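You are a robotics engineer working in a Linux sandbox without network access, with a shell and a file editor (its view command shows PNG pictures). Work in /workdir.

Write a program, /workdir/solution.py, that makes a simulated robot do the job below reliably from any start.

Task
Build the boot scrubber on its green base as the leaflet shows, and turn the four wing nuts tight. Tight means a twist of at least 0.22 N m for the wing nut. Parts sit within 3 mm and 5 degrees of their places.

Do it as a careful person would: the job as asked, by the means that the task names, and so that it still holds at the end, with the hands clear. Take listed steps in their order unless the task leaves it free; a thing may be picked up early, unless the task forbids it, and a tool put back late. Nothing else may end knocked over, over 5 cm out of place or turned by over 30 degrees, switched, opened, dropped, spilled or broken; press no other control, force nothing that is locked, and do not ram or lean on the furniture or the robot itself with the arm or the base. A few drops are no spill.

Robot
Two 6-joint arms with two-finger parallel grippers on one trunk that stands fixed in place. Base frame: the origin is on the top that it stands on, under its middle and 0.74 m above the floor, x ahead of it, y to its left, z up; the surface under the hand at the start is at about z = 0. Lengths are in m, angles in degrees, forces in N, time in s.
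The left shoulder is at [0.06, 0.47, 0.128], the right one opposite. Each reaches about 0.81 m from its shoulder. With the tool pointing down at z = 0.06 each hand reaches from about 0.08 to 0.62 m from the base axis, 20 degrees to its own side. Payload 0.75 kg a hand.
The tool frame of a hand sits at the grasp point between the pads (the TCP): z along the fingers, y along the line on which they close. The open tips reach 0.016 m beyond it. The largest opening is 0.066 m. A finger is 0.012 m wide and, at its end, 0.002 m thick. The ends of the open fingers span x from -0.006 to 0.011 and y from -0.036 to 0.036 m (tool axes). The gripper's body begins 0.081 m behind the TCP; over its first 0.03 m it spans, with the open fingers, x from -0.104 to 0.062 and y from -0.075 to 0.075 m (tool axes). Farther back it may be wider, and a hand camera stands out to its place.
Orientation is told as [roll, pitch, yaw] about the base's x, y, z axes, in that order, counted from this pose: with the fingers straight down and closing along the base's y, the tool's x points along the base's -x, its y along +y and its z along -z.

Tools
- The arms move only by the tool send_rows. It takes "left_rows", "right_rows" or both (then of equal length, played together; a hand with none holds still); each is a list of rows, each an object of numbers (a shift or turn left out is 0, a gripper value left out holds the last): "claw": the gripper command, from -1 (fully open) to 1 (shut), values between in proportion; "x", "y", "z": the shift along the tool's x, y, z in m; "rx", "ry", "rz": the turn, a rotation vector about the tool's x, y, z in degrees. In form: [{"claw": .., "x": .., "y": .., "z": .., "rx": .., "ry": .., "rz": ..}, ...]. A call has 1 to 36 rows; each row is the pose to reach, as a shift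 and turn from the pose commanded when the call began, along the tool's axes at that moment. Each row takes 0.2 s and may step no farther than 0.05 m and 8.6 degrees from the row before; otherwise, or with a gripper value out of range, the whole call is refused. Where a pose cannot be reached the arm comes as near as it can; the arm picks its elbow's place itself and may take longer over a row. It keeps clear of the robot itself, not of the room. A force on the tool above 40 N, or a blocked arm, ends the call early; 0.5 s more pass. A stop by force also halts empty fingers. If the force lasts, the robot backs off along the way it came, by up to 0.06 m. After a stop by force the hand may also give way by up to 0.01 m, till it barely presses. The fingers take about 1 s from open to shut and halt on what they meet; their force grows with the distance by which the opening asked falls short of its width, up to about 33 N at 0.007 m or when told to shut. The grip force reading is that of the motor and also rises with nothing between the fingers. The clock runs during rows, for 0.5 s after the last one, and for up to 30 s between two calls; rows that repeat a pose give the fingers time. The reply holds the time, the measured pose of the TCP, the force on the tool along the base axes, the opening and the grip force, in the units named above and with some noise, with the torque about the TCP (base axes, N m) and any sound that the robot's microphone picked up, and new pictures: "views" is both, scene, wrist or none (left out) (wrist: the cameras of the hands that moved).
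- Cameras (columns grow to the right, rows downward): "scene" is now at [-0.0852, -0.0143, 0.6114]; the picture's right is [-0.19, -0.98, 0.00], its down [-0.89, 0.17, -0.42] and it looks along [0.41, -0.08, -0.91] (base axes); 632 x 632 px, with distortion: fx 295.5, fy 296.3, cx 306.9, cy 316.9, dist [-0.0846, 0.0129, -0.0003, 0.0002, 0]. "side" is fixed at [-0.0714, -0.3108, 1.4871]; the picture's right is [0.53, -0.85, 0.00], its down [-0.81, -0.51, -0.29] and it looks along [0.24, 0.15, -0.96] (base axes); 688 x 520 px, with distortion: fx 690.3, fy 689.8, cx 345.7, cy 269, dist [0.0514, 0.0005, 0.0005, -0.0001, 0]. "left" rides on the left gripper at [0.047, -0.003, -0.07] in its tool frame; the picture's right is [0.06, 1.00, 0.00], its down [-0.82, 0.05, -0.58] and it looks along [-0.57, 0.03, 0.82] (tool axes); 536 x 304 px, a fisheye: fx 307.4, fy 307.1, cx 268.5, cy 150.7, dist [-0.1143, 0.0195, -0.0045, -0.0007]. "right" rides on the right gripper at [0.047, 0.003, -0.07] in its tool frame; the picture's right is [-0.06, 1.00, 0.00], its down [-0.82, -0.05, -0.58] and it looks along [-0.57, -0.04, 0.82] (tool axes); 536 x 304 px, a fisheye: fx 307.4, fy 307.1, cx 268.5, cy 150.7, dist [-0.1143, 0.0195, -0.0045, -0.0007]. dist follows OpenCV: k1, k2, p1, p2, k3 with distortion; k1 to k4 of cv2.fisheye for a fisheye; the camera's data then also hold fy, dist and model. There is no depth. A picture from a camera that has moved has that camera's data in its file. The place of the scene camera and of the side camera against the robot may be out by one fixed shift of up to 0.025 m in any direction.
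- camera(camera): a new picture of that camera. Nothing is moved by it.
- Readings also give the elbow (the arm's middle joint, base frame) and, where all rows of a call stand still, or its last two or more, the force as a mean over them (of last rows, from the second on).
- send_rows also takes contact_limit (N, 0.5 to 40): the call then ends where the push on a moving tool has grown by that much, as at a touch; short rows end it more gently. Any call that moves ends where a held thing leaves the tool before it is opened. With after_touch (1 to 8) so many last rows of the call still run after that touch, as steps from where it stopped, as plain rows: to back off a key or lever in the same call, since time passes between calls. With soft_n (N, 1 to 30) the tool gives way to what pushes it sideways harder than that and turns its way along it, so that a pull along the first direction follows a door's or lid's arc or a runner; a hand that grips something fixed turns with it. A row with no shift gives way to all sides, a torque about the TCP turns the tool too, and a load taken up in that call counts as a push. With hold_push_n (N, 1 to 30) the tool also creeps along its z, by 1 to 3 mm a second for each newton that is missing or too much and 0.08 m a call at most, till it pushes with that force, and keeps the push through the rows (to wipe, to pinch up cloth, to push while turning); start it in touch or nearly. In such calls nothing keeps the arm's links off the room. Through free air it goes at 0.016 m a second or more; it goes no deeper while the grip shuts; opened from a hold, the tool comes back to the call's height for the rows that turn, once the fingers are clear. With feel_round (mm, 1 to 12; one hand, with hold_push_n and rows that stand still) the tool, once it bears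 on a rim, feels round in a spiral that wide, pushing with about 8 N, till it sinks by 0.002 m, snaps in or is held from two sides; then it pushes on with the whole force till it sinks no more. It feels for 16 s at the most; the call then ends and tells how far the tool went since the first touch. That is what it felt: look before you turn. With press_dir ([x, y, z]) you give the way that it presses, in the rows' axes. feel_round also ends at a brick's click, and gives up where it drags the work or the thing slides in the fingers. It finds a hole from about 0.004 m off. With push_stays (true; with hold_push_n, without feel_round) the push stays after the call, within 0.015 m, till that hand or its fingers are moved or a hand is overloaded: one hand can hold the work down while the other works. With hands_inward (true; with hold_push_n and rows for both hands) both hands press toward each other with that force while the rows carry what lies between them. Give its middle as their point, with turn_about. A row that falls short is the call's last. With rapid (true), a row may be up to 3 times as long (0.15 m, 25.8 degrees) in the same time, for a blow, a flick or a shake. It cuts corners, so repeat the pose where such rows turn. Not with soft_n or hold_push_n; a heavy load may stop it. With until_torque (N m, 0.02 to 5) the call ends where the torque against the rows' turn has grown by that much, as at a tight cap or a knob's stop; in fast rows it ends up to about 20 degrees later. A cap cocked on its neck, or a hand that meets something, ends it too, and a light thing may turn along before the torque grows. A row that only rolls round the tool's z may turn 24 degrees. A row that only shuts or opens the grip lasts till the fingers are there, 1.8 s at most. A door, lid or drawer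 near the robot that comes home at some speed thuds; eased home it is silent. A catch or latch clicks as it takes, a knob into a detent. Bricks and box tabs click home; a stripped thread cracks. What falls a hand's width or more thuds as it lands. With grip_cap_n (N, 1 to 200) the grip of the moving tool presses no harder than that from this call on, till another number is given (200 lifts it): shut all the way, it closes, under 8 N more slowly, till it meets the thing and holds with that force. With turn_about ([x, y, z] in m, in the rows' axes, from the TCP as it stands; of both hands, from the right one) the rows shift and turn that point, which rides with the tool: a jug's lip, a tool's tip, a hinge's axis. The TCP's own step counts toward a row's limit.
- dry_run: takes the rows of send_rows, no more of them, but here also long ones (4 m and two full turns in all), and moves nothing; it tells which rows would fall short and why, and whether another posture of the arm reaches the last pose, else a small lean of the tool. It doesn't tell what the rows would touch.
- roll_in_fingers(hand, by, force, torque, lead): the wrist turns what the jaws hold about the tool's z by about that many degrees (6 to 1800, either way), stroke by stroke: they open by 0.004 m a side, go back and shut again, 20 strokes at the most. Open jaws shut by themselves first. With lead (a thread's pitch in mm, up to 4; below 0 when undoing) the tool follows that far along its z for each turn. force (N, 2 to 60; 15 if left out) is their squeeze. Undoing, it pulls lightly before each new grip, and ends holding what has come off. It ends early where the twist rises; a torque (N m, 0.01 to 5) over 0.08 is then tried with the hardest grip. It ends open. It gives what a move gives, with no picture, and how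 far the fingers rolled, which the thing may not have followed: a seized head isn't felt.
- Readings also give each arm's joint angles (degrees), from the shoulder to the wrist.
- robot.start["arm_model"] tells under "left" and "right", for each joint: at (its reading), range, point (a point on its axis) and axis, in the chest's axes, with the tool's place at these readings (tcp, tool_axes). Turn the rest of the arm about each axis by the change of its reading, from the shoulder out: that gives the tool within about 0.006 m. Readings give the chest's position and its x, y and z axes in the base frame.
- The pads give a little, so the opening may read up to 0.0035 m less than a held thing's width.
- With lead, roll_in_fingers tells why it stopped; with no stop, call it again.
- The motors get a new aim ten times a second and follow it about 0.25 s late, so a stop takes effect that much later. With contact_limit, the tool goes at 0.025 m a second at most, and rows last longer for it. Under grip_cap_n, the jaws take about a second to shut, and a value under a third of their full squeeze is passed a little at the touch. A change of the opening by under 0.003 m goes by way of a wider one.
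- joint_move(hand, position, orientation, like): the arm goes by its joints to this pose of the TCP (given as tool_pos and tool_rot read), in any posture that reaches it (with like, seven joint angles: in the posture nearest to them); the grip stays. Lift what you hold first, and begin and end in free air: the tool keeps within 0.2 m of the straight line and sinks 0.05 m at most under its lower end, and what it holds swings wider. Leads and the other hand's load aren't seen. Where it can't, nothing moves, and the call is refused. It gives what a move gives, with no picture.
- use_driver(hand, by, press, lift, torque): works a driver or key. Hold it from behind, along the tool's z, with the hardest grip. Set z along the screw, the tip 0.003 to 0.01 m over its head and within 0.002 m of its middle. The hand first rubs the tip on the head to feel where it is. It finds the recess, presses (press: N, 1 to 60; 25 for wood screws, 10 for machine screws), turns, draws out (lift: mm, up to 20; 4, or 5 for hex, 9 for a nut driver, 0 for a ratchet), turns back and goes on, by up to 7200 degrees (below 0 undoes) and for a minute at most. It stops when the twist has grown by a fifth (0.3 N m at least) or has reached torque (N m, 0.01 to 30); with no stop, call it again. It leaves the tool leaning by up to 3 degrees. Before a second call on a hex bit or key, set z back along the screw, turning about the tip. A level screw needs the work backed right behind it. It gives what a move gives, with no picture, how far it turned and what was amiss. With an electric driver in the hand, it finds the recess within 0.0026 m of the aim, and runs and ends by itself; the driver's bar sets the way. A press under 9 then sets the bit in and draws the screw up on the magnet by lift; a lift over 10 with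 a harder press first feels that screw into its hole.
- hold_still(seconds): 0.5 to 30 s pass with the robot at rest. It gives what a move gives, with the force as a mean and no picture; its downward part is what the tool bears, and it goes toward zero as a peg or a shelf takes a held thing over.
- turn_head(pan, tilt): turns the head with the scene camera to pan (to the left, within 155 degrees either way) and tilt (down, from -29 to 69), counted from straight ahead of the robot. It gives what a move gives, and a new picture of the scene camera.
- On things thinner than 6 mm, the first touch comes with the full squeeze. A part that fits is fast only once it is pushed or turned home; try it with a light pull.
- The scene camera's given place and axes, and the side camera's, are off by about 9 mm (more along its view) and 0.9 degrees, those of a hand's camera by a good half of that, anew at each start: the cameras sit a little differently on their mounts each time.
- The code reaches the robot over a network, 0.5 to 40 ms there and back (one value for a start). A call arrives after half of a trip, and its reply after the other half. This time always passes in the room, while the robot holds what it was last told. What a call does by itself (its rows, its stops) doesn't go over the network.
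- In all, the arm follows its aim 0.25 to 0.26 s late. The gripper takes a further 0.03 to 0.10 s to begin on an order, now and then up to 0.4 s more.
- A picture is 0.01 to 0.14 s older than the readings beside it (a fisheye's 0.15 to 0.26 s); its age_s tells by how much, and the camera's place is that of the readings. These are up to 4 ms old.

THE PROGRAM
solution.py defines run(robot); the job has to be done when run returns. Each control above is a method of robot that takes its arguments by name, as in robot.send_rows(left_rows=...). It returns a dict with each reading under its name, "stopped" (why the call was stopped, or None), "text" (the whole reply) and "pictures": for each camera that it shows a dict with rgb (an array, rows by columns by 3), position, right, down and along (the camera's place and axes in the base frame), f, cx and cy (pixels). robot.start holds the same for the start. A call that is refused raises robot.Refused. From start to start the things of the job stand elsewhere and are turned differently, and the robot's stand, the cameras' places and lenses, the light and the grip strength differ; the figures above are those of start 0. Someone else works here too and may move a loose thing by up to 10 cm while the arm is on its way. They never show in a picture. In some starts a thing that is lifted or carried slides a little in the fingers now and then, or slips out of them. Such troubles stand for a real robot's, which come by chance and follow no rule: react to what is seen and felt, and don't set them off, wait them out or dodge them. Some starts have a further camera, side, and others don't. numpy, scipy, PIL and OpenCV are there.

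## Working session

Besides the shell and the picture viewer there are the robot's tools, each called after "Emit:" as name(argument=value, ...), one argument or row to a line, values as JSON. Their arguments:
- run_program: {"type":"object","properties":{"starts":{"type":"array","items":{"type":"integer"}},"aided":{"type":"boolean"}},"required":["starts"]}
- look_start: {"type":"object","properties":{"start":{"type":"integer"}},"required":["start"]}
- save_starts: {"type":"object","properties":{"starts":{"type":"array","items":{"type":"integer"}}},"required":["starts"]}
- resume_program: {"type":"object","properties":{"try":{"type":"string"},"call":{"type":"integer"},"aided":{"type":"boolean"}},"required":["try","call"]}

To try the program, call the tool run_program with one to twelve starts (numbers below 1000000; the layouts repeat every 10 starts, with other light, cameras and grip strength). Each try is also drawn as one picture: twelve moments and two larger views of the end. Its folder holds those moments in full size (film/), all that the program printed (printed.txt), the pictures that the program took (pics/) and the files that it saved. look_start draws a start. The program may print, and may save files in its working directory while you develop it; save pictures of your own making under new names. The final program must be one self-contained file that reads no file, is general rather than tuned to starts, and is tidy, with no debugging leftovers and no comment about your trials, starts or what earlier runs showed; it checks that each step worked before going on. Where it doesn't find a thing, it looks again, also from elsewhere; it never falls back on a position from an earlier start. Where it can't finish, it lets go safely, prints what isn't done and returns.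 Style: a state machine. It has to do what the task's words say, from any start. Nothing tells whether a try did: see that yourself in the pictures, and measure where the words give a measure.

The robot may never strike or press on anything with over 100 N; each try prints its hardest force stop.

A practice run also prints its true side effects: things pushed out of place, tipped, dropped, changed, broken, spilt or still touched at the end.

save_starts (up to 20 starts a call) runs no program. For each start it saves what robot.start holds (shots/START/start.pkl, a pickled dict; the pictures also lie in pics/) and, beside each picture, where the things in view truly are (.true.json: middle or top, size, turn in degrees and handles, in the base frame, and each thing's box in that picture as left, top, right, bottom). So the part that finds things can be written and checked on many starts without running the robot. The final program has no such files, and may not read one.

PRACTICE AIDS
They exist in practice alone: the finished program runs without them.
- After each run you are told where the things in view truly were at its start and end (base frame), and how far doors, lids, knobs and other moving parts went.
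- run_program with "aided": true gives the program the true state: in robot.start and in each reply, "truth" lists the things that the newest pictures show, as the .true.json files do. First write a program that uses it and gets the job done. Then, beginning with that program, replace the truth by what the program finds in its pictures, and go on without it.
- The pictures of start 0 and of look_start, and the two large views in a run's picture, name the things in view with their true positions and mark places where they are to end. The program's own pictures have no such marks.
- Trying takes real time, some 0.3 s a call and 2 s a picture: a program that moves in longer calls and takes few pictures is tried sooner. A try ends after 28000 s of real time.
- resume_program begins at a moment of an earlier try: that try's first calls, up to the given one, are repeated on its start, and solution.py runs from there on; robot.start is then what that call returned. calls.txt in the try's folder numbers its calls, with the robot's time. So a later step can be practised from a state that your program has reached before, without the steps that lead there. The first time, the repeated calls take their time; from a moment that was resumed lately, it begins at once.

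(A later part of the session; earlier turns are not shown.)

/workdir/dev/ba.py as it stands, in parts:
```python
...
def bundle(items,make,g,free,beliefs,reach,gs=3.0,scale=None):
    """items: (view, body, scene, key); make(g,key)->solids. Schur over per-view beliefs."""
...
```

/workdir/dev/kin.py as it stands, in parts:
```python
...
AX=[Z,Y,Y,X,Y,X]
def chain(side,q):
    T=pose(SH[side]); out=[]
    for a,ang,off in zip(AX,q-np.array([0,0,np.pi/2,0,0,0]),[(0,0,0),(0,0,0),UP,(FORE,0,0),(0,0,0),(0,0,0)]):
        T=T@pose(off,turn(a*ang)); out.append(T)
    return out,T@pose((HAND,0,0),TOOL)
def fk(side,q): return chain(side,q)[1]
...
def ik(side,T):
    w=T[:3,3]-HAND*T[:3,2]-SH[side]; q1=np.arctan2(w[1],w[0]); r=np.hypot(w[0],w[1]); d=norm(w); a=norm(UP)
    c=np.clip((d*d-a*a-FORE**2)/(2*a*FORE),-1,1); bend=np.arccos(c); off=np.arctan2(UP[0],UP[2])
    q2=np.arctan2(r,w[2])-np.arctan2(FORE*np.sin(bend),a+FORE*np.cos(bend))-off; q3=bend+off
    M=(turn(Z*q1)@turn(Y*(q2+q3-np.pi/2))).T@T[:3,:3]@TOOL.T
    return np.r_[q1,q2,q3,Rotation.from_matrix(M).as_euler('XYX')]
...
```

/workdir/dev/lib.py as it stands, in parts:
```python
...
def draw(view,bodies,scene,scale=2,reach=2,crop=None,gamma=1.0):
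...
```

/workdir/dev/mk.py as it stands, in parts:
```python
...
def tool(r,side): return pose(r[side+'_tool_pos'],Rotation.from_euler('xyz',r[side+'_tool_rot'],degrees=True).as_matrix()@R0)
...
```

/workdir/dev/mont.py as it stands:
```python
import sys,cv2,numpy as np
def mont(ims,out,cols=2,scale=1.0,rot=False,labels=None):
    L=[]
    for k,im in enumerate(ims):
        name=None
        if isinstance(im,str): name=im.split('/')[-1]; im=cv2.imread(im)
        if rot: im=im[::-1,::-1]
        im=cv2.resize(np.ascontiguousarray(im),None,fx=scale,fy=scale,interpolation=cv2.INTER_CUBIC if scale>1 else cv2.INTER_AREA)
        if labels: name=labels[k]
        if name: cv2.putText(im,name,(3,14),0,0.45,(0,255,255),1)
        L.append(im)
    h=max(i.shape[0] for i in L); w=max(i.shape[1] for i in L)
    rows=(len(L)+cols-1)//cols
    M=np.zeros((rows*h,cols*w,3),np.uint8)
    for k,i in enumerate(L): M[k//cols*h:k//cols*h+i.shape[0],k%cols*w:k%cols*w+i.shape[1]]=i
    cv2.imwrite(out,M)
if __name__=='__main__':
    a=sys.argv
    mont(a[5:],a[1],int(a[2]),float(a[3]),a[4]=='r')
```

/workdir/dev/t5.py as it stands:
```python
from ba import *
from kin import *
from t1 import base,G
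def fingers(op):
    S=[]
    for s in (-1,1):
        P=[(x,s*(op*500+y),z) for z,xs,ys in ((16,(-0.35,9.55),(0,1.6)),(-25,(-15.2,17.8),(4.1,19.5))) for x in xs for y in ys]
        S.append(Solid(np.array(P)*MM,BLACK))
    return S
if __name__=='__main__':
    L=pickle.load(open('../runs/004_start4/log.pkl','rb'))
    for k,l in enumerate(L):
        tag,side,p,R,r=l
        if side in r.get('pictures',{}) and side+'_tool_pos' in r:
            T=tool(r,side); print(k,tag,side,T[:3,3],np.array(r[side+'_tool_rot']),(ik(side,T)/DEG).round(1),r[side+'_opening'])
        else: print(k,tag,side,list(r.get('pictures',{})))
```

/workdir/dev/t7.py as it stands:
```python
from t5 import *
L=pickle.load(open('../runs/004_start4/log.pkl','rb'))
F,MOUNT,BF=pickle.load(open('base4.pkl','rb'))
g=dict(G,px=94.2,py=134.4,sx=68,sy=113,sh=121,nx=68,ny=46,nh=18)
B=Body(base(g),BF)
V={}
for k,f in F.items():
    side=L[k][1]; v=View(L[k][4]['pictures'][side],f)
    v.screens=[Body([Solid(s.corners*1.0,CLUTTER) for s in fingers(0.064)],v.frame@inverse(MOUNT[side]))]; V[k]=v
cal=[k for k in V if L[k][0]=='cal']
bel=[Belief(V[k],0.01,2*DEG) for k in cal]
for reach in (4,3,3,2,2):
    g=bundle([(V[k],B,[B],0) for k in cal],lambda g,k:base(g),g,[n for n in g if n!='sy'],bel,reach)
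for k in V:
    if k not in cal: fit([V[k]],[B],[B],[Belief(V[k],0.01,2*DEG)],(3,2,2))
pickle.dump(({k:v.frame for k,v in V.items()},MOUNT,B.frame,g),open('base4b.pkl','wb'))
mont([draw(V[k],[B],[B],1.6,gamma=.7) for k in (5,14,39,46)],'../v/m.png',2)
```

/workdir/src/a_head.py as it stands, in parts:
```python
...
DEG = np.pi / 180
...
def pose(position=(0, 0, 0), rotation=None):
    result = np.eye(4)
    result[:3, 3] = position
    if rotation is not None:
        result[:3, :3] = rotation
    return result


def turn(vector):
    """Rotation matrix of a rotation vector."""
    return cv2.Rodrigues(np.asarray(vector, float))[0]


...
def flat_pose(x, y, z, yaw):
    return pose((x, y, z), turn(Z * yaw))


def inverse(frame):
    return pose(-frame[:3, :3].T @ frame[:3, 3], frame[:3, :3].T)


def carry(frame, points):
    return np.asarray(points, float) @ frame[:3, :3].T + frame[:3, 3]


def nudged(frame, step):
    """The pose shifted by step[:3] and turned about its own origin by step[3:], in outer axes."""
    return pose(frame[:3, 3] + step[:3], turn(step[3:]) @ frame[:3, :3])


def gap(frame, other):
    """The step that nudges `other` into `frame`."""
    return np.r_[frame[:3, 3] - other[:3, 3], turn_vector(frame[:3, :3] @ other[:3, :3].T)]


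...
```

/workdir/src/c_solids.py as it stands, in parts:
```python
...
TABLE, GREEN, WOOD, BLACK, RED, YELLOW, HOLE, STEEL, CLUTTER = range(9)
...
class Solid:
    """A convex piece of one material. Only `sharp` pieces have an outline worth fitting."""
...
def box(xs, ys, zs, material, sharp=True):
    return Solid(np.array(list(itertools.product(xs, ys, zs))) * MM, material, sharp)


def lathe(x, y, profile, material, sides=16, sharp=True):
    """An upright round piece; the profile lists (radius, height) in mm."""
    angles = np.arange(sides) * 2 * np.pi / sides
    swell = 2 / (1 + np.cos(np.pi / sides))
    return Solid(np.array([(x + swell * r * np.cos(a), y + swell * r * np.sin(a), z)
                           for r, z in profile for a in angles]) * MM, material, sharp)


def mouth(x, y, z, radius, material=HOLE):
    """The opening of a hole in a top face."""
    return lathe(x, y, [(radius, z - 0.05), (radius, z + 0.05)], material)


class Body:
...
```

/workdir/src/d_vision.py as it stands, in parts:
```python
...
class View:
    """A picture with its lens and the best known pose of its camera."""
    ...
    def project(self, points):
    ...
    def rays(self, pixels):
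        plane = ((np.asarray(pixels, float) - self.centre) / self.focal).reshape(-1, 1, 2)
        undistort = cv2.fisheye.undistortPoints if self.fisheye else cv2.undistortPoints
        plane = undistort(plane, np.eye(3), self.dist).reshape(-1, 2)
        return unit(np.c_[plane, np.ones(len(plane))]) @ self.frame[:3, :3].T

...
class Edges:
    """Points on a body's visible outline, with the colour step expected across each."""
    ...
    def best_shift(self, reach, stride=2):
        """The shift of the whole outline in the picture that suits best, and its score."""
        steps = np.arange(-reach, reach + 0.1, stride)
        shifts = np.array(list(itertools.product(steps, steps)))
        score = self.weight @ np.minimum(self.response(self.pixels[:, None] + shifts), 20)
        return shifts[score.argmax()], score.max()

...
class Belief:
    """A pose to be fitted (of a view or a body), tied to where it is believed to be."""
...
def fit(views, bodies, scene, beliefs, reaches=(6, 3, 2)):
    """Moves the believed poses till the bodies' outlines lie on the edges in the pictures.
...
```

View /workdir/v/m.png

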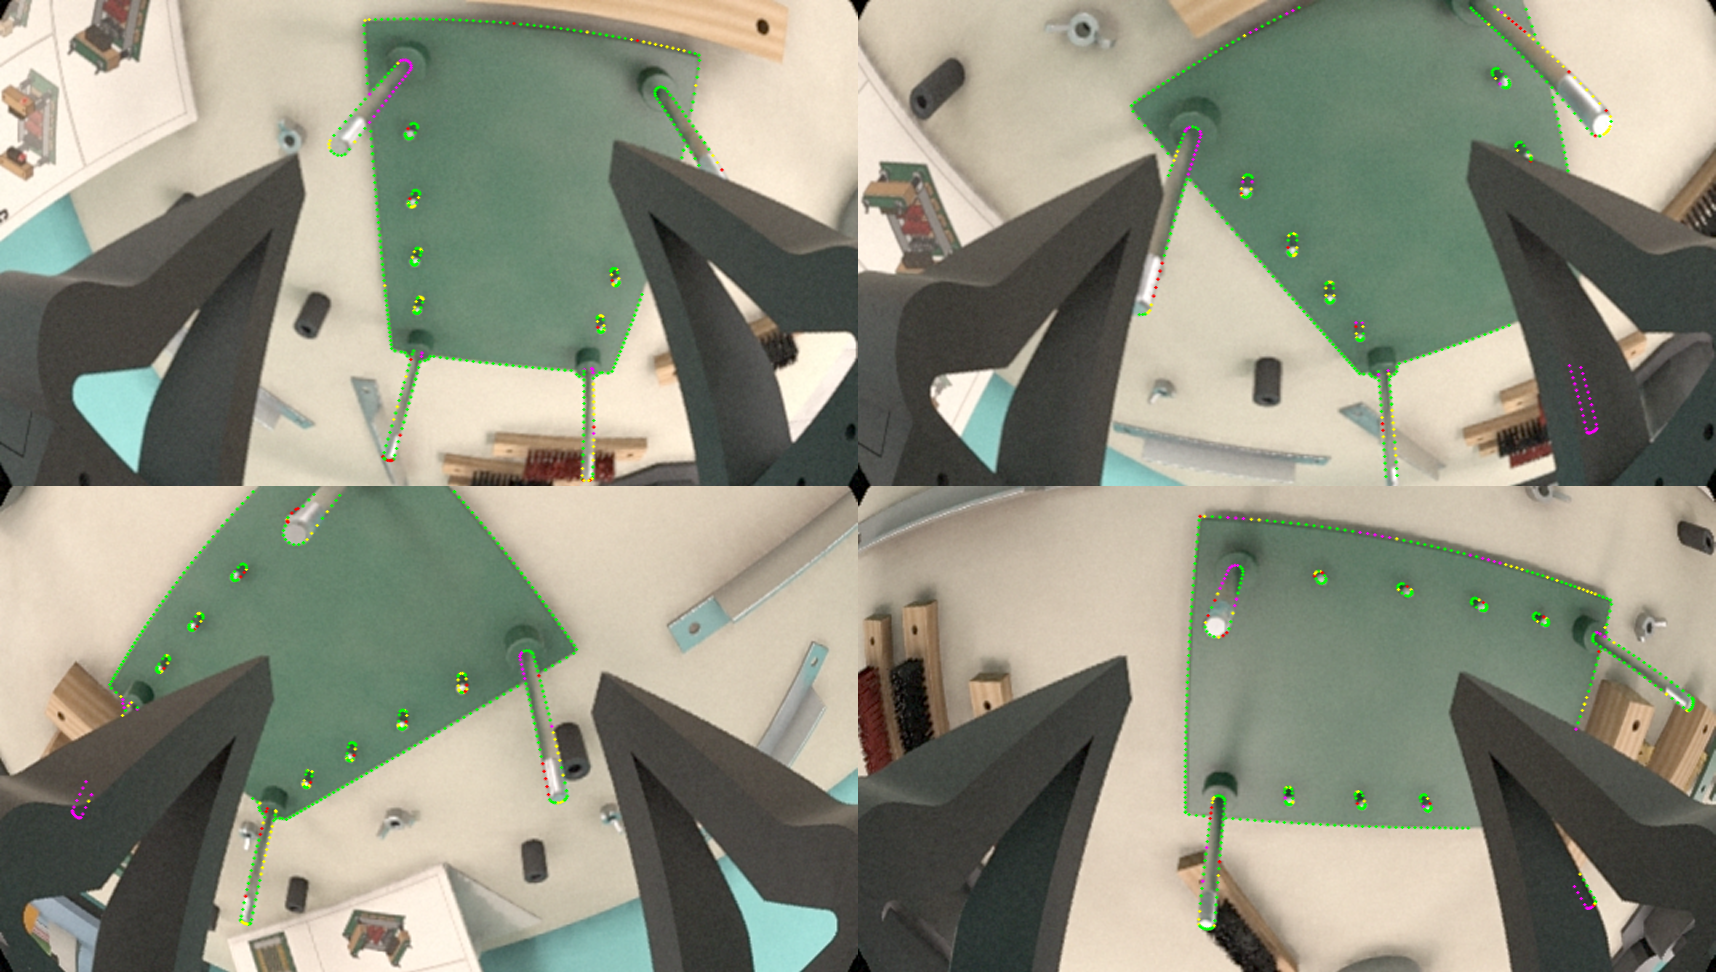

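```bash
cd /workdir/dev; sed -i "s/sx=68,sy=113,sh=121,nx=68,ny=46,nh=18)/sx=68,sy=112,sh=121,nx=68,ny=46,nh=19,pt=6)/; s/if n!='sy'\]/if n not in ('sy','pt')]/" t7.py; python3 t7.py
cat > t8.py <<'EOF'
from t5 import *
L=pickle.load(open('../runs/004_start4/log.pkl','rb'))
F,MOUNT,BF,g=pickle.load(open('base4b.pkl','rb'))
def grav(side,q):
    Ts,T=chain(side,q); A=np.array([t[:3,:3]@a for t,a in zip(Ts,AX)]); P=np.array([t[:3,3] for t in Ts])
    M=[(0.79,1,(0.02,0,0.2)),(0.32,2,(0.105,0,0)),(0.41,3,(-0.05,0,0)),(0.12,4,(0.046,0,0)),(0.7,5,(0.11,0,0.01))]
    tau=np.zeros(6)
    for m,l,c in M:
        c=carry(Ts[l],c)
        tau[:l+1]+=(np.cross(c-P[:l+1],-9.81*m*Z)*A[:l+1]).sum(1)
    return tau
S=np.array([1e3,1e3,1e3,57.3,57.3,57.3])
def model(p,side,k,mode):
    i=0 if side=='right' else 1
    q=ik(side,tool(L[k][4],side)); qc=ik(side,pose(L[k][2],L[k][3])); t=grav(side,q)
    o=p[3+18*i:21+18*i]
    dq=o[:6]*DEG
    if 's' in mode: dq=dq+o[6:12]*DEG*t
    T=fk(side,q+dq)@nudged(MOUNT[side],o[12:18]/S*('m' in mode))
    Bf=nudged(BF,np.array([p[0],p[1],0,0,0,p[2]])/S)
    return gap(Bf@inverse(BF)@F[k],T)*S
cal=[k for k in F if L[k][0]=='cal']
for mode in ('','s','m','sm'):
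    f=lambda p:np.r_[np.concatenate([model(p,L[k][1],k,mode)/[.5,.5,.5,.1,.1,.1] for k in cal]),p/np.r_[30,30,3,np.tile([4]*6+[1]*6+[2,2,2,.4,.4,.4],2)]]
    s=least_squares(f,np.zeros(39)); p=s.x
    E=np.array([model(p,L[k][1],k,mode) for k in cal])
    print(mode,E.std(0),p[:3]); print(p[3:].reshape(-1,6))
for k in F: print(k,model(p,L[k][1],k,mode),grav(L[k][1],ik(L[k][1],tool(L[k][4],L[k][1]))))
EOF
python3 t8.py
```

```text
reach 4 n 11088 mad 0.787 {'px': 94.481, 'py': 134.44, 'sx': 68.029, 'br': 10.664, 'bh': 22.173, 'sr': 3.727, 'sh': 120.17, 'nx': 67.94, 'ny': 45.949, 'nr': 2.636, 'nh': 18.725} [0.07 0.07 0.05 0.42 0.45 0.02 0.21 0.07 0.06 0.05 0.2 ]
reach 3 n 11168 mad 0.235 {'px': 94.545, 'py': 134.457, 'sx': 68.048, 'br': 10.549, 'bh': 22.528, 'sr': 3.693, 'sh': 120.509, 'nx': 67.99, 'ny': 45.986, 'nr': 2.481, 'nh': 19.421} [0.06 0.06 0.05 0.25 0.27 0.02 0.19 0.07 0.05 0.05 0.19]
reach 3 n 11256 mad 0.204 {'px': 94.575, 'py': 134.469, 'sx': 68.053, 'br': 10.484, 'bh': 22.651, 'sr': 3.681, 'sh': 120.702, 'nx': 67.999, 'ny': 46.005, 'nr': 2.386, 'nh': 19.8} [0.06 0.06 0.05 0.24 0.25 0.02 0.18 0.06 0.05 0.05 0.18]
reach 2 n 11152 mad 0.194 {'px': 94.591, 'py': 134.481, 'sx': 68.06, 'br': 10.455, 'bh': 22.691, 'sr': 3.681, 'sh': 120.781, 'nx': 68.02, 'ny': 46.021, 'nr': 2.37, 'nh': 19.912} [0.07 0.07 0.05 0.25 0.27 0.02 0.2  0.07 0.06 0.05 0.19]
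reach 2 n 11151 mad 0.187 {'px': 94.599, 'py': 134.486, 'sx': 68.063, 'br': 10.443, 'bh': 22.709, 'sr': 3.68, 'sh': 120.824, 'nx': 68.031, 'ny': 46.032, 'nr': 2.358, 'nh': 19.98} [0.07 0.07 0.05 0.25 0.27 0.02 0.19 0.07 0.06 0.05 0.19]
 [0.896 0.896 0.485 0.194 0.213 0.098] [13.62  -7.606 -0.999]
[[ 0.436  1.024 -0.552 -5.021  0.857 -1.098]
 [-0.     0.    -0.    -0.    -0.     0.   ]
 [-0.    -0.    -0.    -0.    -0.     0.   ]
 [-1.061  0.923 -0.716  0.167 -3.922 -2.975]
 [ 0.     0.     0.     0.     0.     0.   ]
 [ 0.     0.     0.     0.     0.     0.   ]]
s [0.792 0.85  0.435 0.188 0.179 0.101] [14.087 -8.021 -1.084]
[[ 0.379  1.373  1.223 -5.044  0.848 -1.065]
 [-0.    -0.055 -0.444 -1.345 -0.5   -0.241]
 [ 0.     0.     0.    -0.     0.    -0.   ]
 [-1.026  1.077 -1.359  0.17  -3.852 -2.845]
 [-0.    -0.004  0.121 -1.898 -0.696 -0.025]
 [ 0.     0.     0.     0.     0.     0.   ]]
m [0.465 0.518 0.451 0.094 0.093 0.09 ] [14.963 -8.904 -0.951]
[[ 0.259  0.81  -0.434 -5.068  0.98  -1.327]
 [ 0.    -0.     0.    -0.    -0.     0.   ]
 [-1.202 -0.686  1.345 -0.148 -0.164  0.013]
 [-1.005  1.219 -1.3    0.121 -3.544 -2.934]
 [-0.     0.     0.     0.     0.    -0.   ]
 [-0.958 -0.027  1.004 -0.179 -0.256 -0.025]]
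sm [0.466 0.515 0.399 0.088 0.09  0.089] [15.822 -9.32  -0.989]
[[ 0.159  1.117  0.342 -5.062  0.961 -1.391]
 [-0.    -0.039 -0.211  0.433  0.419 -0.174]
 [-1.221 -0.771  1.321 -0.148 -0.198  0.015]
 [-0.945  1.653 -2.358  0.118 -3.54  -2.832]
 [ 0.    -0.043  0.232 -0.265  0.058 -0.036]
 [-0.971  0.107  0.669 -0.171 -0.267 -0.029]]
5 [-0.3   -0.07  -0.139 -0.034 -0.002 -0.025] [ 0.     6.634  3.922  0.009  0.174 -0.009]
6 [ 0.755  0.548 -0.526  0.071  0.146  0.079] [ 0.     7.656  3.65   0.045 -0.028 -0.002]
14 [-0.085 -0.435  0.407 -0.04  -0.043 -0.026] [ 0.     6.503  3.874 -0.06   0.198  0.004]
4 [-0.243  0.62   0.428 -0.167 -0.11  -0.015] [ 0.     6.896  3.71   0.066 -0.035 -0.006]
7 [ 0.553  0.122 -0.108  0.071  0.056  0.034] [ 0.     7.842  3.664 -0.092 -0.033  0.004]
13 [ 0.57  -0.927  0.436 -0.062  0.058  0.064] [ 0.     6.46   3.871  0.02   0.188 -0.001]
15 [ 0.248 -0.135  0.146  0.051  0.032  0.095] [ 0.     7.839  3.806 -0.041  0.072  0.007]
3 [-0.609 -0.039 -0.344 -0.062  0.033  0.003] [ 0.     5.97   3.922 -0.03   0.178  0.005]
8 [ 0.409  1.024 -0.473  0.05   0.056  0.051] [ 0.     8.11   3.735 -0.064  0.041 -0.003]
12 [-0.166 -0.684  0.396  0.043 -0.137 -0.121] [ 0.     7.02   3.843 -0.069  0.147 -0.009]
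16 [-0.356  0.274  0.168  0.046 -0.033 -0.007] [0.    8.118 3.782 0.037 0.061 0.003]
2 [-0.791 -0.254 -0.523  0.136 -0.093  0.088] [0.    7.12  3.81  0.    0.1   0.008]
9 [-0.508 -0.395 -0.118 -0.134  0.082 -0.259] [ 0.     8.686  3.421 -0.071 -0.081  0.002]
11 [ 0.607  0.653  0.079 -0.068  0.043  0.11 ] [ 0.     7.326  3.758 -0.163  0.02   0.002]
17 [ 0.934  0.842  0.68  -0.029  0.16  -0.037] [0.    8.32  3.801 0.083 0.087 0.009]
1 [ 0.033 -0.8   -0.863  0.105 -0.112  0.052] [0.    6.366 3.815 0.102 0.068 0.002]
10 [-1.356 -0.872 -0.105  0.101 -0.099 -0.168] [ 0.     8.733  3.35  -0.069 -0.094  0.003]
18 [ 0.304  0.618  0.31  -0.011  0.046  0.076] [0.    7.723 3.831 0.027 0.093 0.008]
19 [-0.033 -0.207 -0.152  0.023 -0.139  0.021] [0.    7.14  3.803 0.055 0.08  0.004]
20 [ 0.012 -0.123 -0.183  0.024 -0.157  0.034] [0.    7.138 3.803 0.055 0.08  0.004]
21 [-0.089 -0.363 -0.268  0.14  -0.193  0.003] [0.    7.139 3.802 0.055 0.079 0.004]
22 [ 0.247  0.049 -0.584  0.018 -0.175  0.058] [0.    7.126 3.803 0.055 0.079 0.004]
23 [ 0.071 -0.163 -0.525  0.071 -0.14   0.085] [0.    7.138 3.809 0.054 0.082 0.004]
24 [ 0.156 -0.091 -0.38   0.114 -0.088  0.038] [0.    7.14  3.81  0.056 0.083 0.004]
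25 [ 0.076 -0.157 -0.434  0.077 -0.129  0.039] [0.    7.141 3.811 0.055 0.084 0.004]
26 [ 0.064  0.    -0.262  0.014 -0.088  0.043] [0.    7.135 3.81  0.055 0.084 0.004]
27 [ 0.164 -0.374 -0.622  0.095 -0.178  0.047] [0.    7.131 3.807 0.055 0.082 0.004]
28 [ 0.341 -0.349 -0.569  0.074 -0.114  0.035] [0.    7.128 3.807 0.055 0.082 0.004]
29 [ 0.389 -0.345 -0.469  0.115 -0.064  0.013] [0.    7.131 3.81  0.056 0.082 0.004]
30 [ 0.512 -0.481 -0.288  0.122 -0.121  0.091] [0.    7.145 3.82  0.056 0.088 0.005]
31 [-0.185 -0.166 -0.385  0.026 -0.085  0.006] [0.    7.181 3.823 0.056 0.09  0.005]
32 [-0.363 -0.311 -0.452  0.059 -0.121  0.044] [0.    7.183 3.823 0.056 0.09  0.005]
33 [-0.048  0.083 -0.505  0.098 -0.15   0.036] [0.    7.174 3.817 0.056 0.087 0.005]
34 [ 0.312 -0.428 -0.239  0.1   -0.041  0.075] [0.    7.172 3.81  0.057 0.082 0.004]
35 [ 0.111 -0.637 -0.539  0.113 -0.117  0.114] [0.    7.143 3.802 0.057 0.079 0.004]
39 [-0.232 -0.344  0.212  0.028  0.003 -0.055] [ 0.     4.699  3.824 -0.006  0.128 -0.   ]
38 [-0.377  0.439 -0.23  -0.073 -0.089 -0.03 ] [ 0.     5.625  3.736 -0.178 -0.012  0.008]
40 [ 0.23   0.169 -0.359  0.064  0.044 -0.053] [ 0.     5.682  3.833 -0.02   0.085  0.   ]
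37 [ 0.108 -0.153  0.242  0.13   0.103 -0.111] [ 0.     5.537  3.647 -0.022 -0.095  0.008]
41 [-0.453  0.313  0.654  0.075 -0.105  0.043] [0.    5.612 3.886 0.098 0.143 0.002]
42 [-0.17  -0.341  0.35  -0.004 -0.107  0.067] [ 0.     5.22   3.684 -0.02  -0.021  0.   ]
43 [-0.034 -0.999  0.276  0.135  0.059  0.071] [ 0.     6.494  3.706  0.083 -0.039 -0.003]
44 [ 0.535  0.174 -0.594  0.023  0.165  0.105] [ 0.     6.602  3.69  -0.012 -0.058 -0.005]
45 [ 0.286  0.05   0.061 -0.097 -0.028 -0.003] [ 0.     7.019  3.721  0.053 -0.027  0.001]
46 [ 0.384  0.532 -0.577 -0.219  0.122  0.118] [ 0.     6.596  3.732 -0.012 -0.016 -0.002]
47 [ 0.445 -0.284 -0.386 -0.041  0.14   0.039] [0.    6.467 3.764 0.04  0.018 0.   ]
48 [-0.561  0.17  -0.251 -0.013 -0.017  0.085] [0.    5.733 3.868 0.145 0.122 0.008]
49 [ 0.047 -0.286  0.239  0.088  0.002 -0.019] [ 0.     4.787  3.774  0.124  0.071 -0.009]
50 [-0.006 -0.152 -0.248  0.138 -0.05   0.022] [ 0.     4.952  3.681 -0.043 -0.023  0.003]
51 [-0.223  0.408 -0.533 -0.085 -0.061 -0.118] [ 0.     5.024  3.795 -0.057  0.053 -0.001]
52 [-0.194 -0.168 -0.026 -0.002 -0.024  0.002] [ 0.     5.107  3.846 -0.08   0.112 -0.004]
53 [ 0.079  0.771  0.253 -0.113 -0.161 -0.194] [ 0.     6.452  3.781  0.028  0.049 -0.003]
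54 [ 0.131 -0.387  0.676 -0.054 -0.128  0.043] [ 0.     6.482  3.673 -0.014 -0.063  0.005]
55 [ 0.681 -0.736  0.618  0.017  0.055 -0.024] [ 0.     5.462  3.743 -0.06   0.033  0.   ]
56 [ 0.418 -0.496  0.408  0.014  0.029 -0.089] [ 0.     5.462  3.743 -0.06   0.033  0.   ]
57 [ 0.452 -0.296  0.268 -0.02   0.024 -0.04 ] [ 0.     5.464  3.744 -0.059  0.034  0.   ]
58 [ 0.135  0.357 -0.051 -0.078 -0.035 -0.116] [ 0.     5.473  3.745 -0.059  0.034  0.   ]
59 [ 0.295 -0.278  0.097  0.022  0.029  0.025] [ 0.     5.471  3.746 -0.059  0.034  0.   ]
60 [ 0.248 -0.239  0.106 -0.023  0.007 -0.039] [ 0.     5.472  3.746 -0.059  0.034  0.   ]
61 [ 0.282 -0.522  0.367  0.024  0.014 -0.056] [ 0.     5.47   3.746 -0.059  0.034  0.   ]
62 [ 0.157 -0.363  0.071  0.069 -0.014 -0.067] [ 0.     5.465  3.747 -0.058  0.036  0.   ]
63 [ 0.328 -0.353  0.257  0.033 -0.014 -0.007] [ 0.     5.46   3.745 -0.058  0.035  0.   ]
64 [ 0.036 -0.328  0.329 -0.013 -0.006 -0.032] [ 0.     5.436  3.742 -0.059  0.034  0.   ]
65 [ 0.129 -0.031 -0.157 -0.004 -0.065 -0.042] [ 0.     5.403  3.744 -0.058  0.035  0.   ]
66 [ 0.174 -0.321  0.446  0.075 -0.024 -0.015] [ 0.     5.369  3.743 -0.058  0.035  0.   ]
67 [ 0.123 -0.124  0.061  0.033 -0.049 -0.057] [ 0.     5.349  3.743 -0.058  0.035  0.   ]
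68 [ 0.097 -0.012 -0.083 -0.011 -0.074 -0.078] [ 0.     5.346  3.742 -0.058  0.035  0.   ]
69 [ 0.212 -0.091  0.021  0.017 -0.07  -0.074] [ 0.     5.349  3.743 -0.058  0.035  0.   ]
70 [ 0.609 -0.551  0.425  0.118  0.077 -0.058] [ 0.     5.347  3.749 -0.059  0.039 -0.   ]
71 [ 0.148 -0.304 -0.083 -0.001 -0.067 -0.094] [ 0.     5.371  3.752 -0.059  0.04  -0.   ]
```

```bash
cd /workdir/dev; cat > t9.py <<'EOF'
from t5 import *
ims=[];lab=[]
for f in sorted(glob.glob('../runs/00[56]_start2*/log.pkl')):
    L=pickle.load(open(f,'rb'))
    for l in L:
        if l[0]=='part' and l[3]['name'] in sys.argv[1].split(','):
            v=View(l[2]['pictures'][l[1]]); c=v.project(np.array(l[3]['centre']))
            w=int(sys.argv[2])
            im=cv2.getRectSubPix(v.rgb.astype(np.uint8)[...,::-1].copy(),(w,w),tuple(c))[::-1,::-1]
            ims.append(im); lab.append(f[-10:-8]+' %.0f'%l[3]['yaw'])
mont(ims[:int(sys.argv[3])],'../v/m.png',int(sys.argv[4]),float(sys.argv[5]),labels=lab)
EOF
python3 t9.py "wing nut" 110 15 5 2.8; python3 - <<'EOF'
import cv2,sys
sys.path.insert(0,'/workdir/dev')
from mont import mont
p='/workdir/runs/003_start0/pics/%s_right.png'
a=cv2.imread(p%'018')[::-1,::-1][120:200,215:295]; b=cv2.imread(p%'020')[::-1,::-1][135:215,225:305]; c=cv2.imread(p%'021')[::-1,::-1][130:210,220:300]; d=cv2.imread(p%'014')[::-1,::-1][150:230,440:520]
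mont([a,b,c,d],'/workdir/v/m2.png',4,5)
EOF
```

```text
(no output)
```

View /workdir/v/m.png

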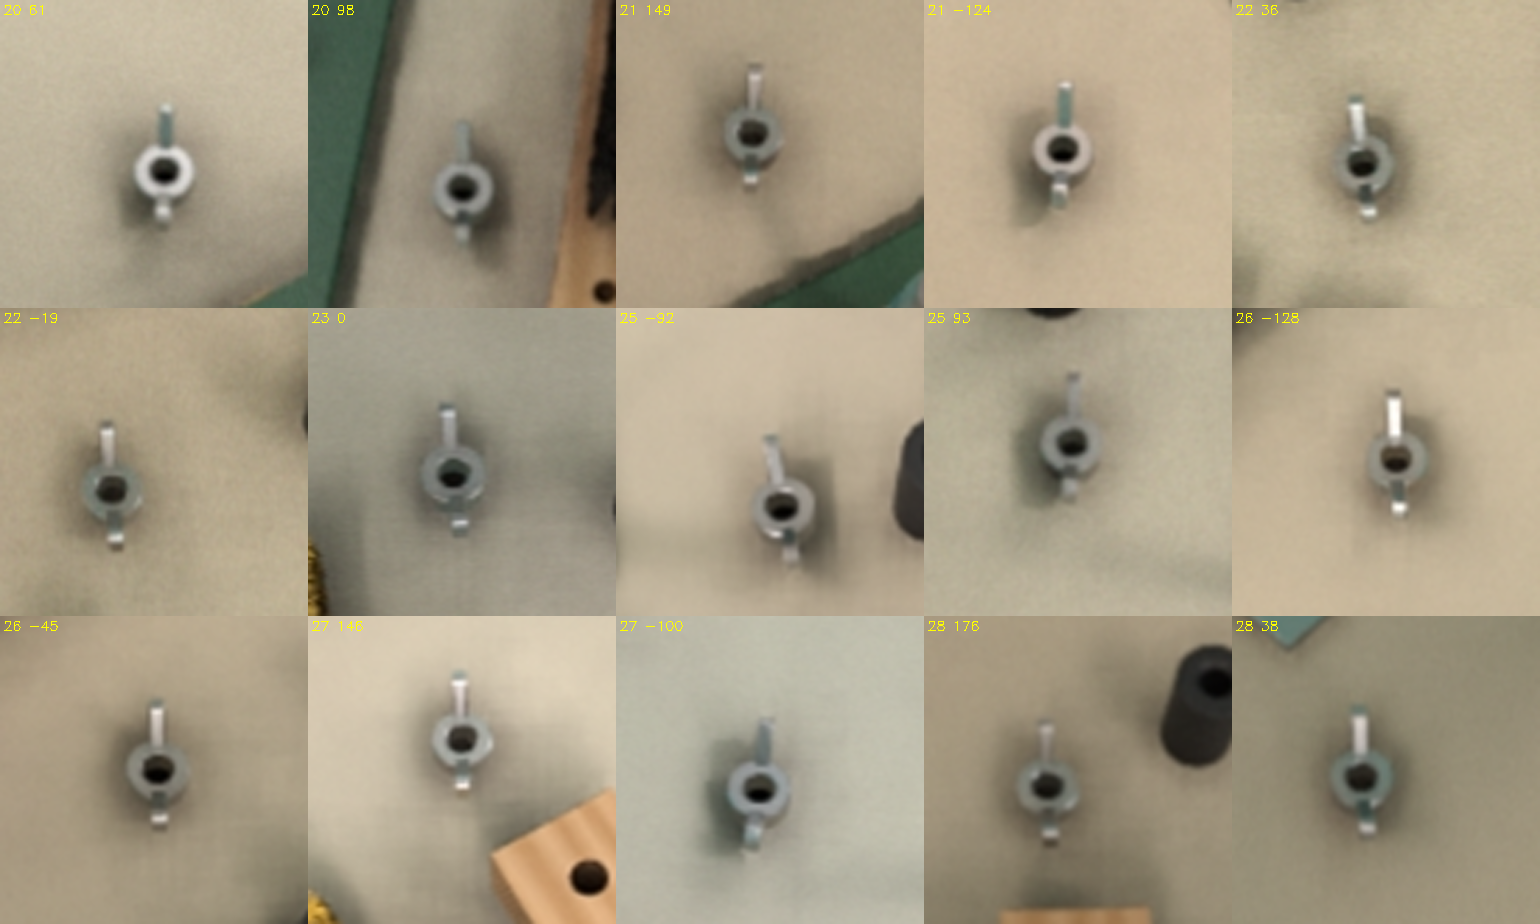

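View /workdir/v/m2.png

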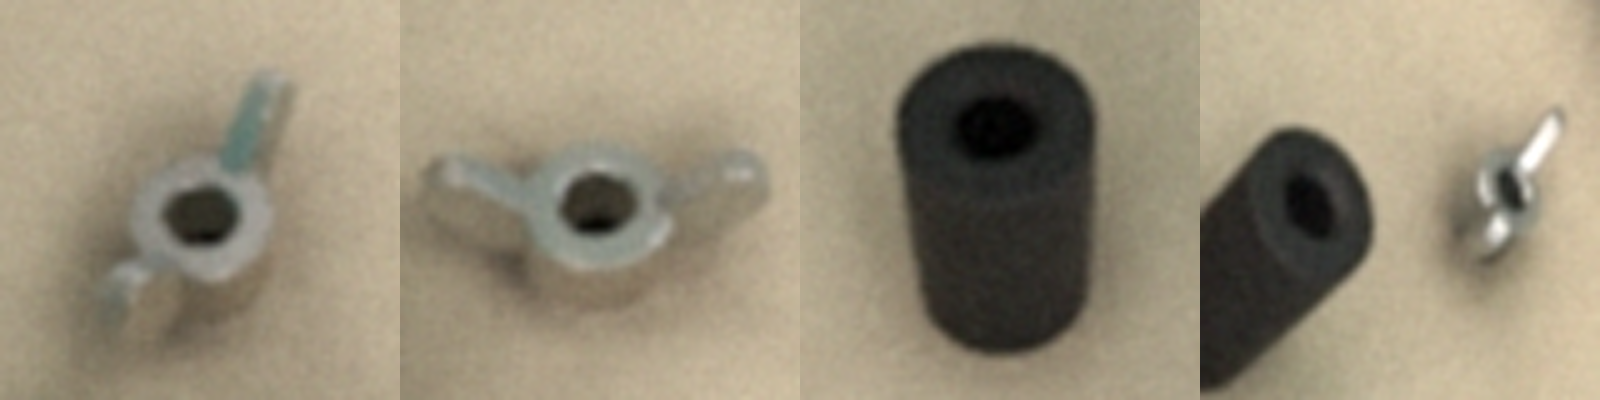

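```bash
cd /workdir/dev; cat > t10.py <<'EOF'
from t5 import *
def sole(g,k):
    return [box((-85,85),(-g['w'],g['w']),(0,g['h']),WOOD),box((-g['bl'],g['bl']),(-g['bw'],g['bw']),(g['h'],45),k,False)]+[mouth(s*g['hx'],0,g['h'],g['r']) for s in(-1,1)]
def side(g,k):
    return [box((-85,85),(-g['w'],g['w']),(0,g['h']),WOOD),box((-g['bl'],g['bl']),(g['w'],g['by']),(g['z0'],g['z1']),YELLOW,False)]+[mouth(s*g['hx'],g['hy'],g['h'],g['r']) for s in(-1,1)]
def strip(g,k):
    return [box((-85,85),(-g['w'],g['w']),(0,g['h']),GREEN)]+[mouth(s*g['hx'],0,g['h'],g['r']) for s in(-1,1)]
def bar(g,k):
    return [box((-128,128),(-g['w'],g['w']),(0,g['t']),STEEL),box((-g['bl'],g['bl']),(g['w']-g['bt'],g['w']),(g['t'],g['h']),STEEL)]+[mouth(s*g['hx'],g['hy'],g['t'],g['r']) for s in(-1,1)]
def spacer(g,k):
    return [lathe(0,0,[(g['R'],0),(g['R'],35)],BLACK,24),mouth(0,0,35,g['r'])]
KIND={'sole':(sole,dict(w=14,h=16,bl=45,bw=11,hx=68,r=3.3),['w','h','hx','r']),
'side':(side,dict(w=15,h=40,bl=50,by=48,z0=4,z1=36,hx=68,hy=0,r=4.5),['w','h','hx','hy','r']),
'strip':(strip,dict(w=14,h=8,hx=68,r=4.5),['w','h','hx','r']),
'bar':(bar,dict(w=13,t=3,bl=95,bt=3,h=32,hx=112,hy=0,r=4.5),['w','t','bl','bt','h','hx','hy','r']),
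'spacer':(spacer,dict(R=10.5,r=4.5),['R','r'])}
def frame_of(t):
    c=np.array(t['centre']); y=t['yaw']*DEG; n=t['name']
    if 'sole' in n or 'strip' in n: return flat_pose(c[0],c[1],t['foot_top_z'][0],y+np.pi/2)
    if 'side' in n: return flat_pose(c[0],c[1],0,y-np.pi/2)@pose((0,-0.0165,0))
    return flat_pose(c[0],c[1],0,y)
if __name__=='__main__':
    name=sys.argv[1]; make,g,free=KIND[name]
    items=[];bel=[]
    for f in sorted(glob.glob('../runs/00[56]_start2*/log.pkl')):
        L=pickle.load(open(f,'rb'))
        for l in L:
            if l[0]=='part' and name in l[3]['name']:
                t=l[3]; k=RED if 'red' in t['name'] else BLACK
                v=View(l[2]['pictures'][l[1]]); v.screens=[Body([Solid(s.corners*1.0,CLUTTER) for s in fingers(0.062)],tool(l[2],l[1]))]
                best=None
                for flip in ((0,1) if name in('bar','side') else (0,)):
                  F=frame_of(t)
                  if flip: F=F@pose((0,0.033 if name=='side' else 0,0),turn(Z*np.pi))
                  b=Body(make(g,k),F)
                  for sp in (-6,-3,0,3,6):
                    v.frame=nudged(v.given,np.r_[0,0,0,0,0,sp*DEG])
                    e=Edges(v,b,[b])
                    if len(e.points)<5: continue
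                    sh,sc=e.best_shift(36)
                    if best is None or sc>best[0]: best=(sc,sh,v.frame,b,flip)
                sc,sh,v.frame,b,flip=best
                c=v.project(b.frame[:3,3]); a,c=v.rays([c,c+sh]); v.frame=nudged(v.frame,np.r_[0,0,0,np.cross(c,a)])
                bl=Belief(v,0.008,3*DEG); m,w=fit([v],[b],[b],[bl],(8,6,4,3))[v,b]
                print(f[-10:-8],flip,round(m/w,2),end='; ')
                if m>0.45*w: items.append((v,b,[b],k)); bel.append(bl)
        del L
    print()
    for reach in (4,3,3,2,2): g=bundle(items,make,g,free,bel,reach)
    ims=[]
    for it in items[:12]:
        c=it[0].project(it[1].frame[:3,3]); x=min(max(c[0]-65,0),400)
        ims.append(draw(it[0],[it[1]],it[2],2,gamma=.7,crop=(x,0,x+130,304) if name!='spacer' else (x+30,c[1]-35,x+100,c[1]+60)))
    mont(ims,'../v/m_%s.png'%name,6)
EOF
for k in sole side strip bar spacer; do python3 t10.py $k | sed -n '1p;$p'; done
```

```text
20 0 0.66; 20 0 0.84; 20 0 0.69; 20 0 0.86; 21 0 0.75; 21 0 0.8; 21 0 0.71; 21 0 0.82; 22 0 0.9; 22 0 0.74; 22 0 0.98; 23 0 0.71; 23 0 0.65; 23 0 1.0; 23 0 0.77; 24 0 0.58; 24 0 0.73; 24 0 0.83; 24 0 1.0; 25 0 0.74; 25 0 0.77; 25 0 0.58; 25 0 0.95; 26 0 0.71; 26 0 0.73; 26 0 0.73; 26 0 0.87; 27 0 0.71; 27 0 0.74; 27 0 0.68; 27 0 0.76; 28 0 0.79; 28 0 0.84; 28 0 0.89; 28 0 0.8; 29 0 0.75; 29 0 0.89; 29 0 0.82; 29 0 0.98; 
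reach 2 n 2118 mad 0.17 {'w': 14.078, 'h': 16.125, 'hx': 68.369, 'r': 3.315} [0.05 1.02 0.24 0.05]
20 0 0.46; 20 0 0.38; 21 0 0.45; 21 0 0.41; 22 0 0.47; 22 0 0.52; 23 1 0.55; 23 0 0.38; 24 0 0.46; 24 0 0.49; 25 1 0.27; 25 0 0.41; 26 0 0.46; 26 0 0.43; 27 0 0.47; 27 0 0.47; 28 0 0.43; 28 0 0.46; 29 0 0.41; 29 1 0.39; 
reach 2 n 850 mad 0.161 {'w': 16.244, 'h': 39.888, 'hx': 68.188, 'hy': -0.906, 'r': 4.37} [0.08 1.56 0.21 0.12 0.07]
20 0 0.77; 20 0 0.8; 21 0 0.93; 21 0 0.78; 22 0 0.81; 22 0 0.85; 23 0 0.86; 23 0 0.78; 24 0 0.81; 24 0 0.89; 25 0 0.9; 25 0 0.75; 26 0 0.88; 26 0 0.79; 27 0 0.87; 27 0 0.93; 28 0 0.74; 28 0 0.7; 29 0 0.87; 29 0 0.75; 
reach 2 n 2311 mad 0.139 {'w': 13.976, 'h': 5.906, 'hx': 68.434, 'r': 4.279} [0.04 0.94 0.14 0.06]
20 1 0.92; 20 0 0.63; 21 1 0.84; 21 1 0.81; 22 0 0.88; 22 0 0.76; 23 0 0.76; 23 1 0.89; 24 1 0.65; 24 1 0.95; 25 0 0.82; 25 0 0.72; 26 0 0.89; 26 1 0.98; 27 1 0.99; 27 1 0.89; 28 1 0.73; 29 0 0.8; 29 0 0.69; 
reach 2 n 1999 mad 0.221 {'w': 13.068, 't': 2.841, 'bl': 95.489, 'bt': 3.0, 'h': 32.763, 'hx': 112.281, 'hy': -0.188, 'r': 4.055} [0.14 1.82 1.51 3.   2.08 0.33 0.29 0.19]
20 0 0.75; 20 0 0.75; 20 0 0.75; 21 0 0.75; 21 0 0.75; 21 0 0.75; 21 0 0.75; 22 0 0.75; 22 0 0.75; 22 0 0.75; 22 0 0.75; 23 0 0.75; 23 0 0.75; 23 0 0.75; 24 0 0.75; 24 0 0.75; 24 0 0.75; 25 0 0.75; 25 0 0.75; 26 0 0.75; 26 0 0.75; 26 0 0.76; 26 0 0.76; 27 0 0.75; 27 0 0.75; 27 0 0.75; 28 0 0.75; 28 0 0.75; 28 0 0.75; 28 0 0.75; 29 0 0.75; 29 0 0.75; 
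reach 2 n 1026 mad 0.082 {'R': 10.811, 'r': 4.5} [0.08 3.  ]
```

```bash
cd /workdir/dev; python3 mont.py ../v/m.png 1 1 n ../v/m_side.png; python3 mont.py ../v/m2.png 1 1 n ../v/m_bar.png
```

```text
(no output)
```

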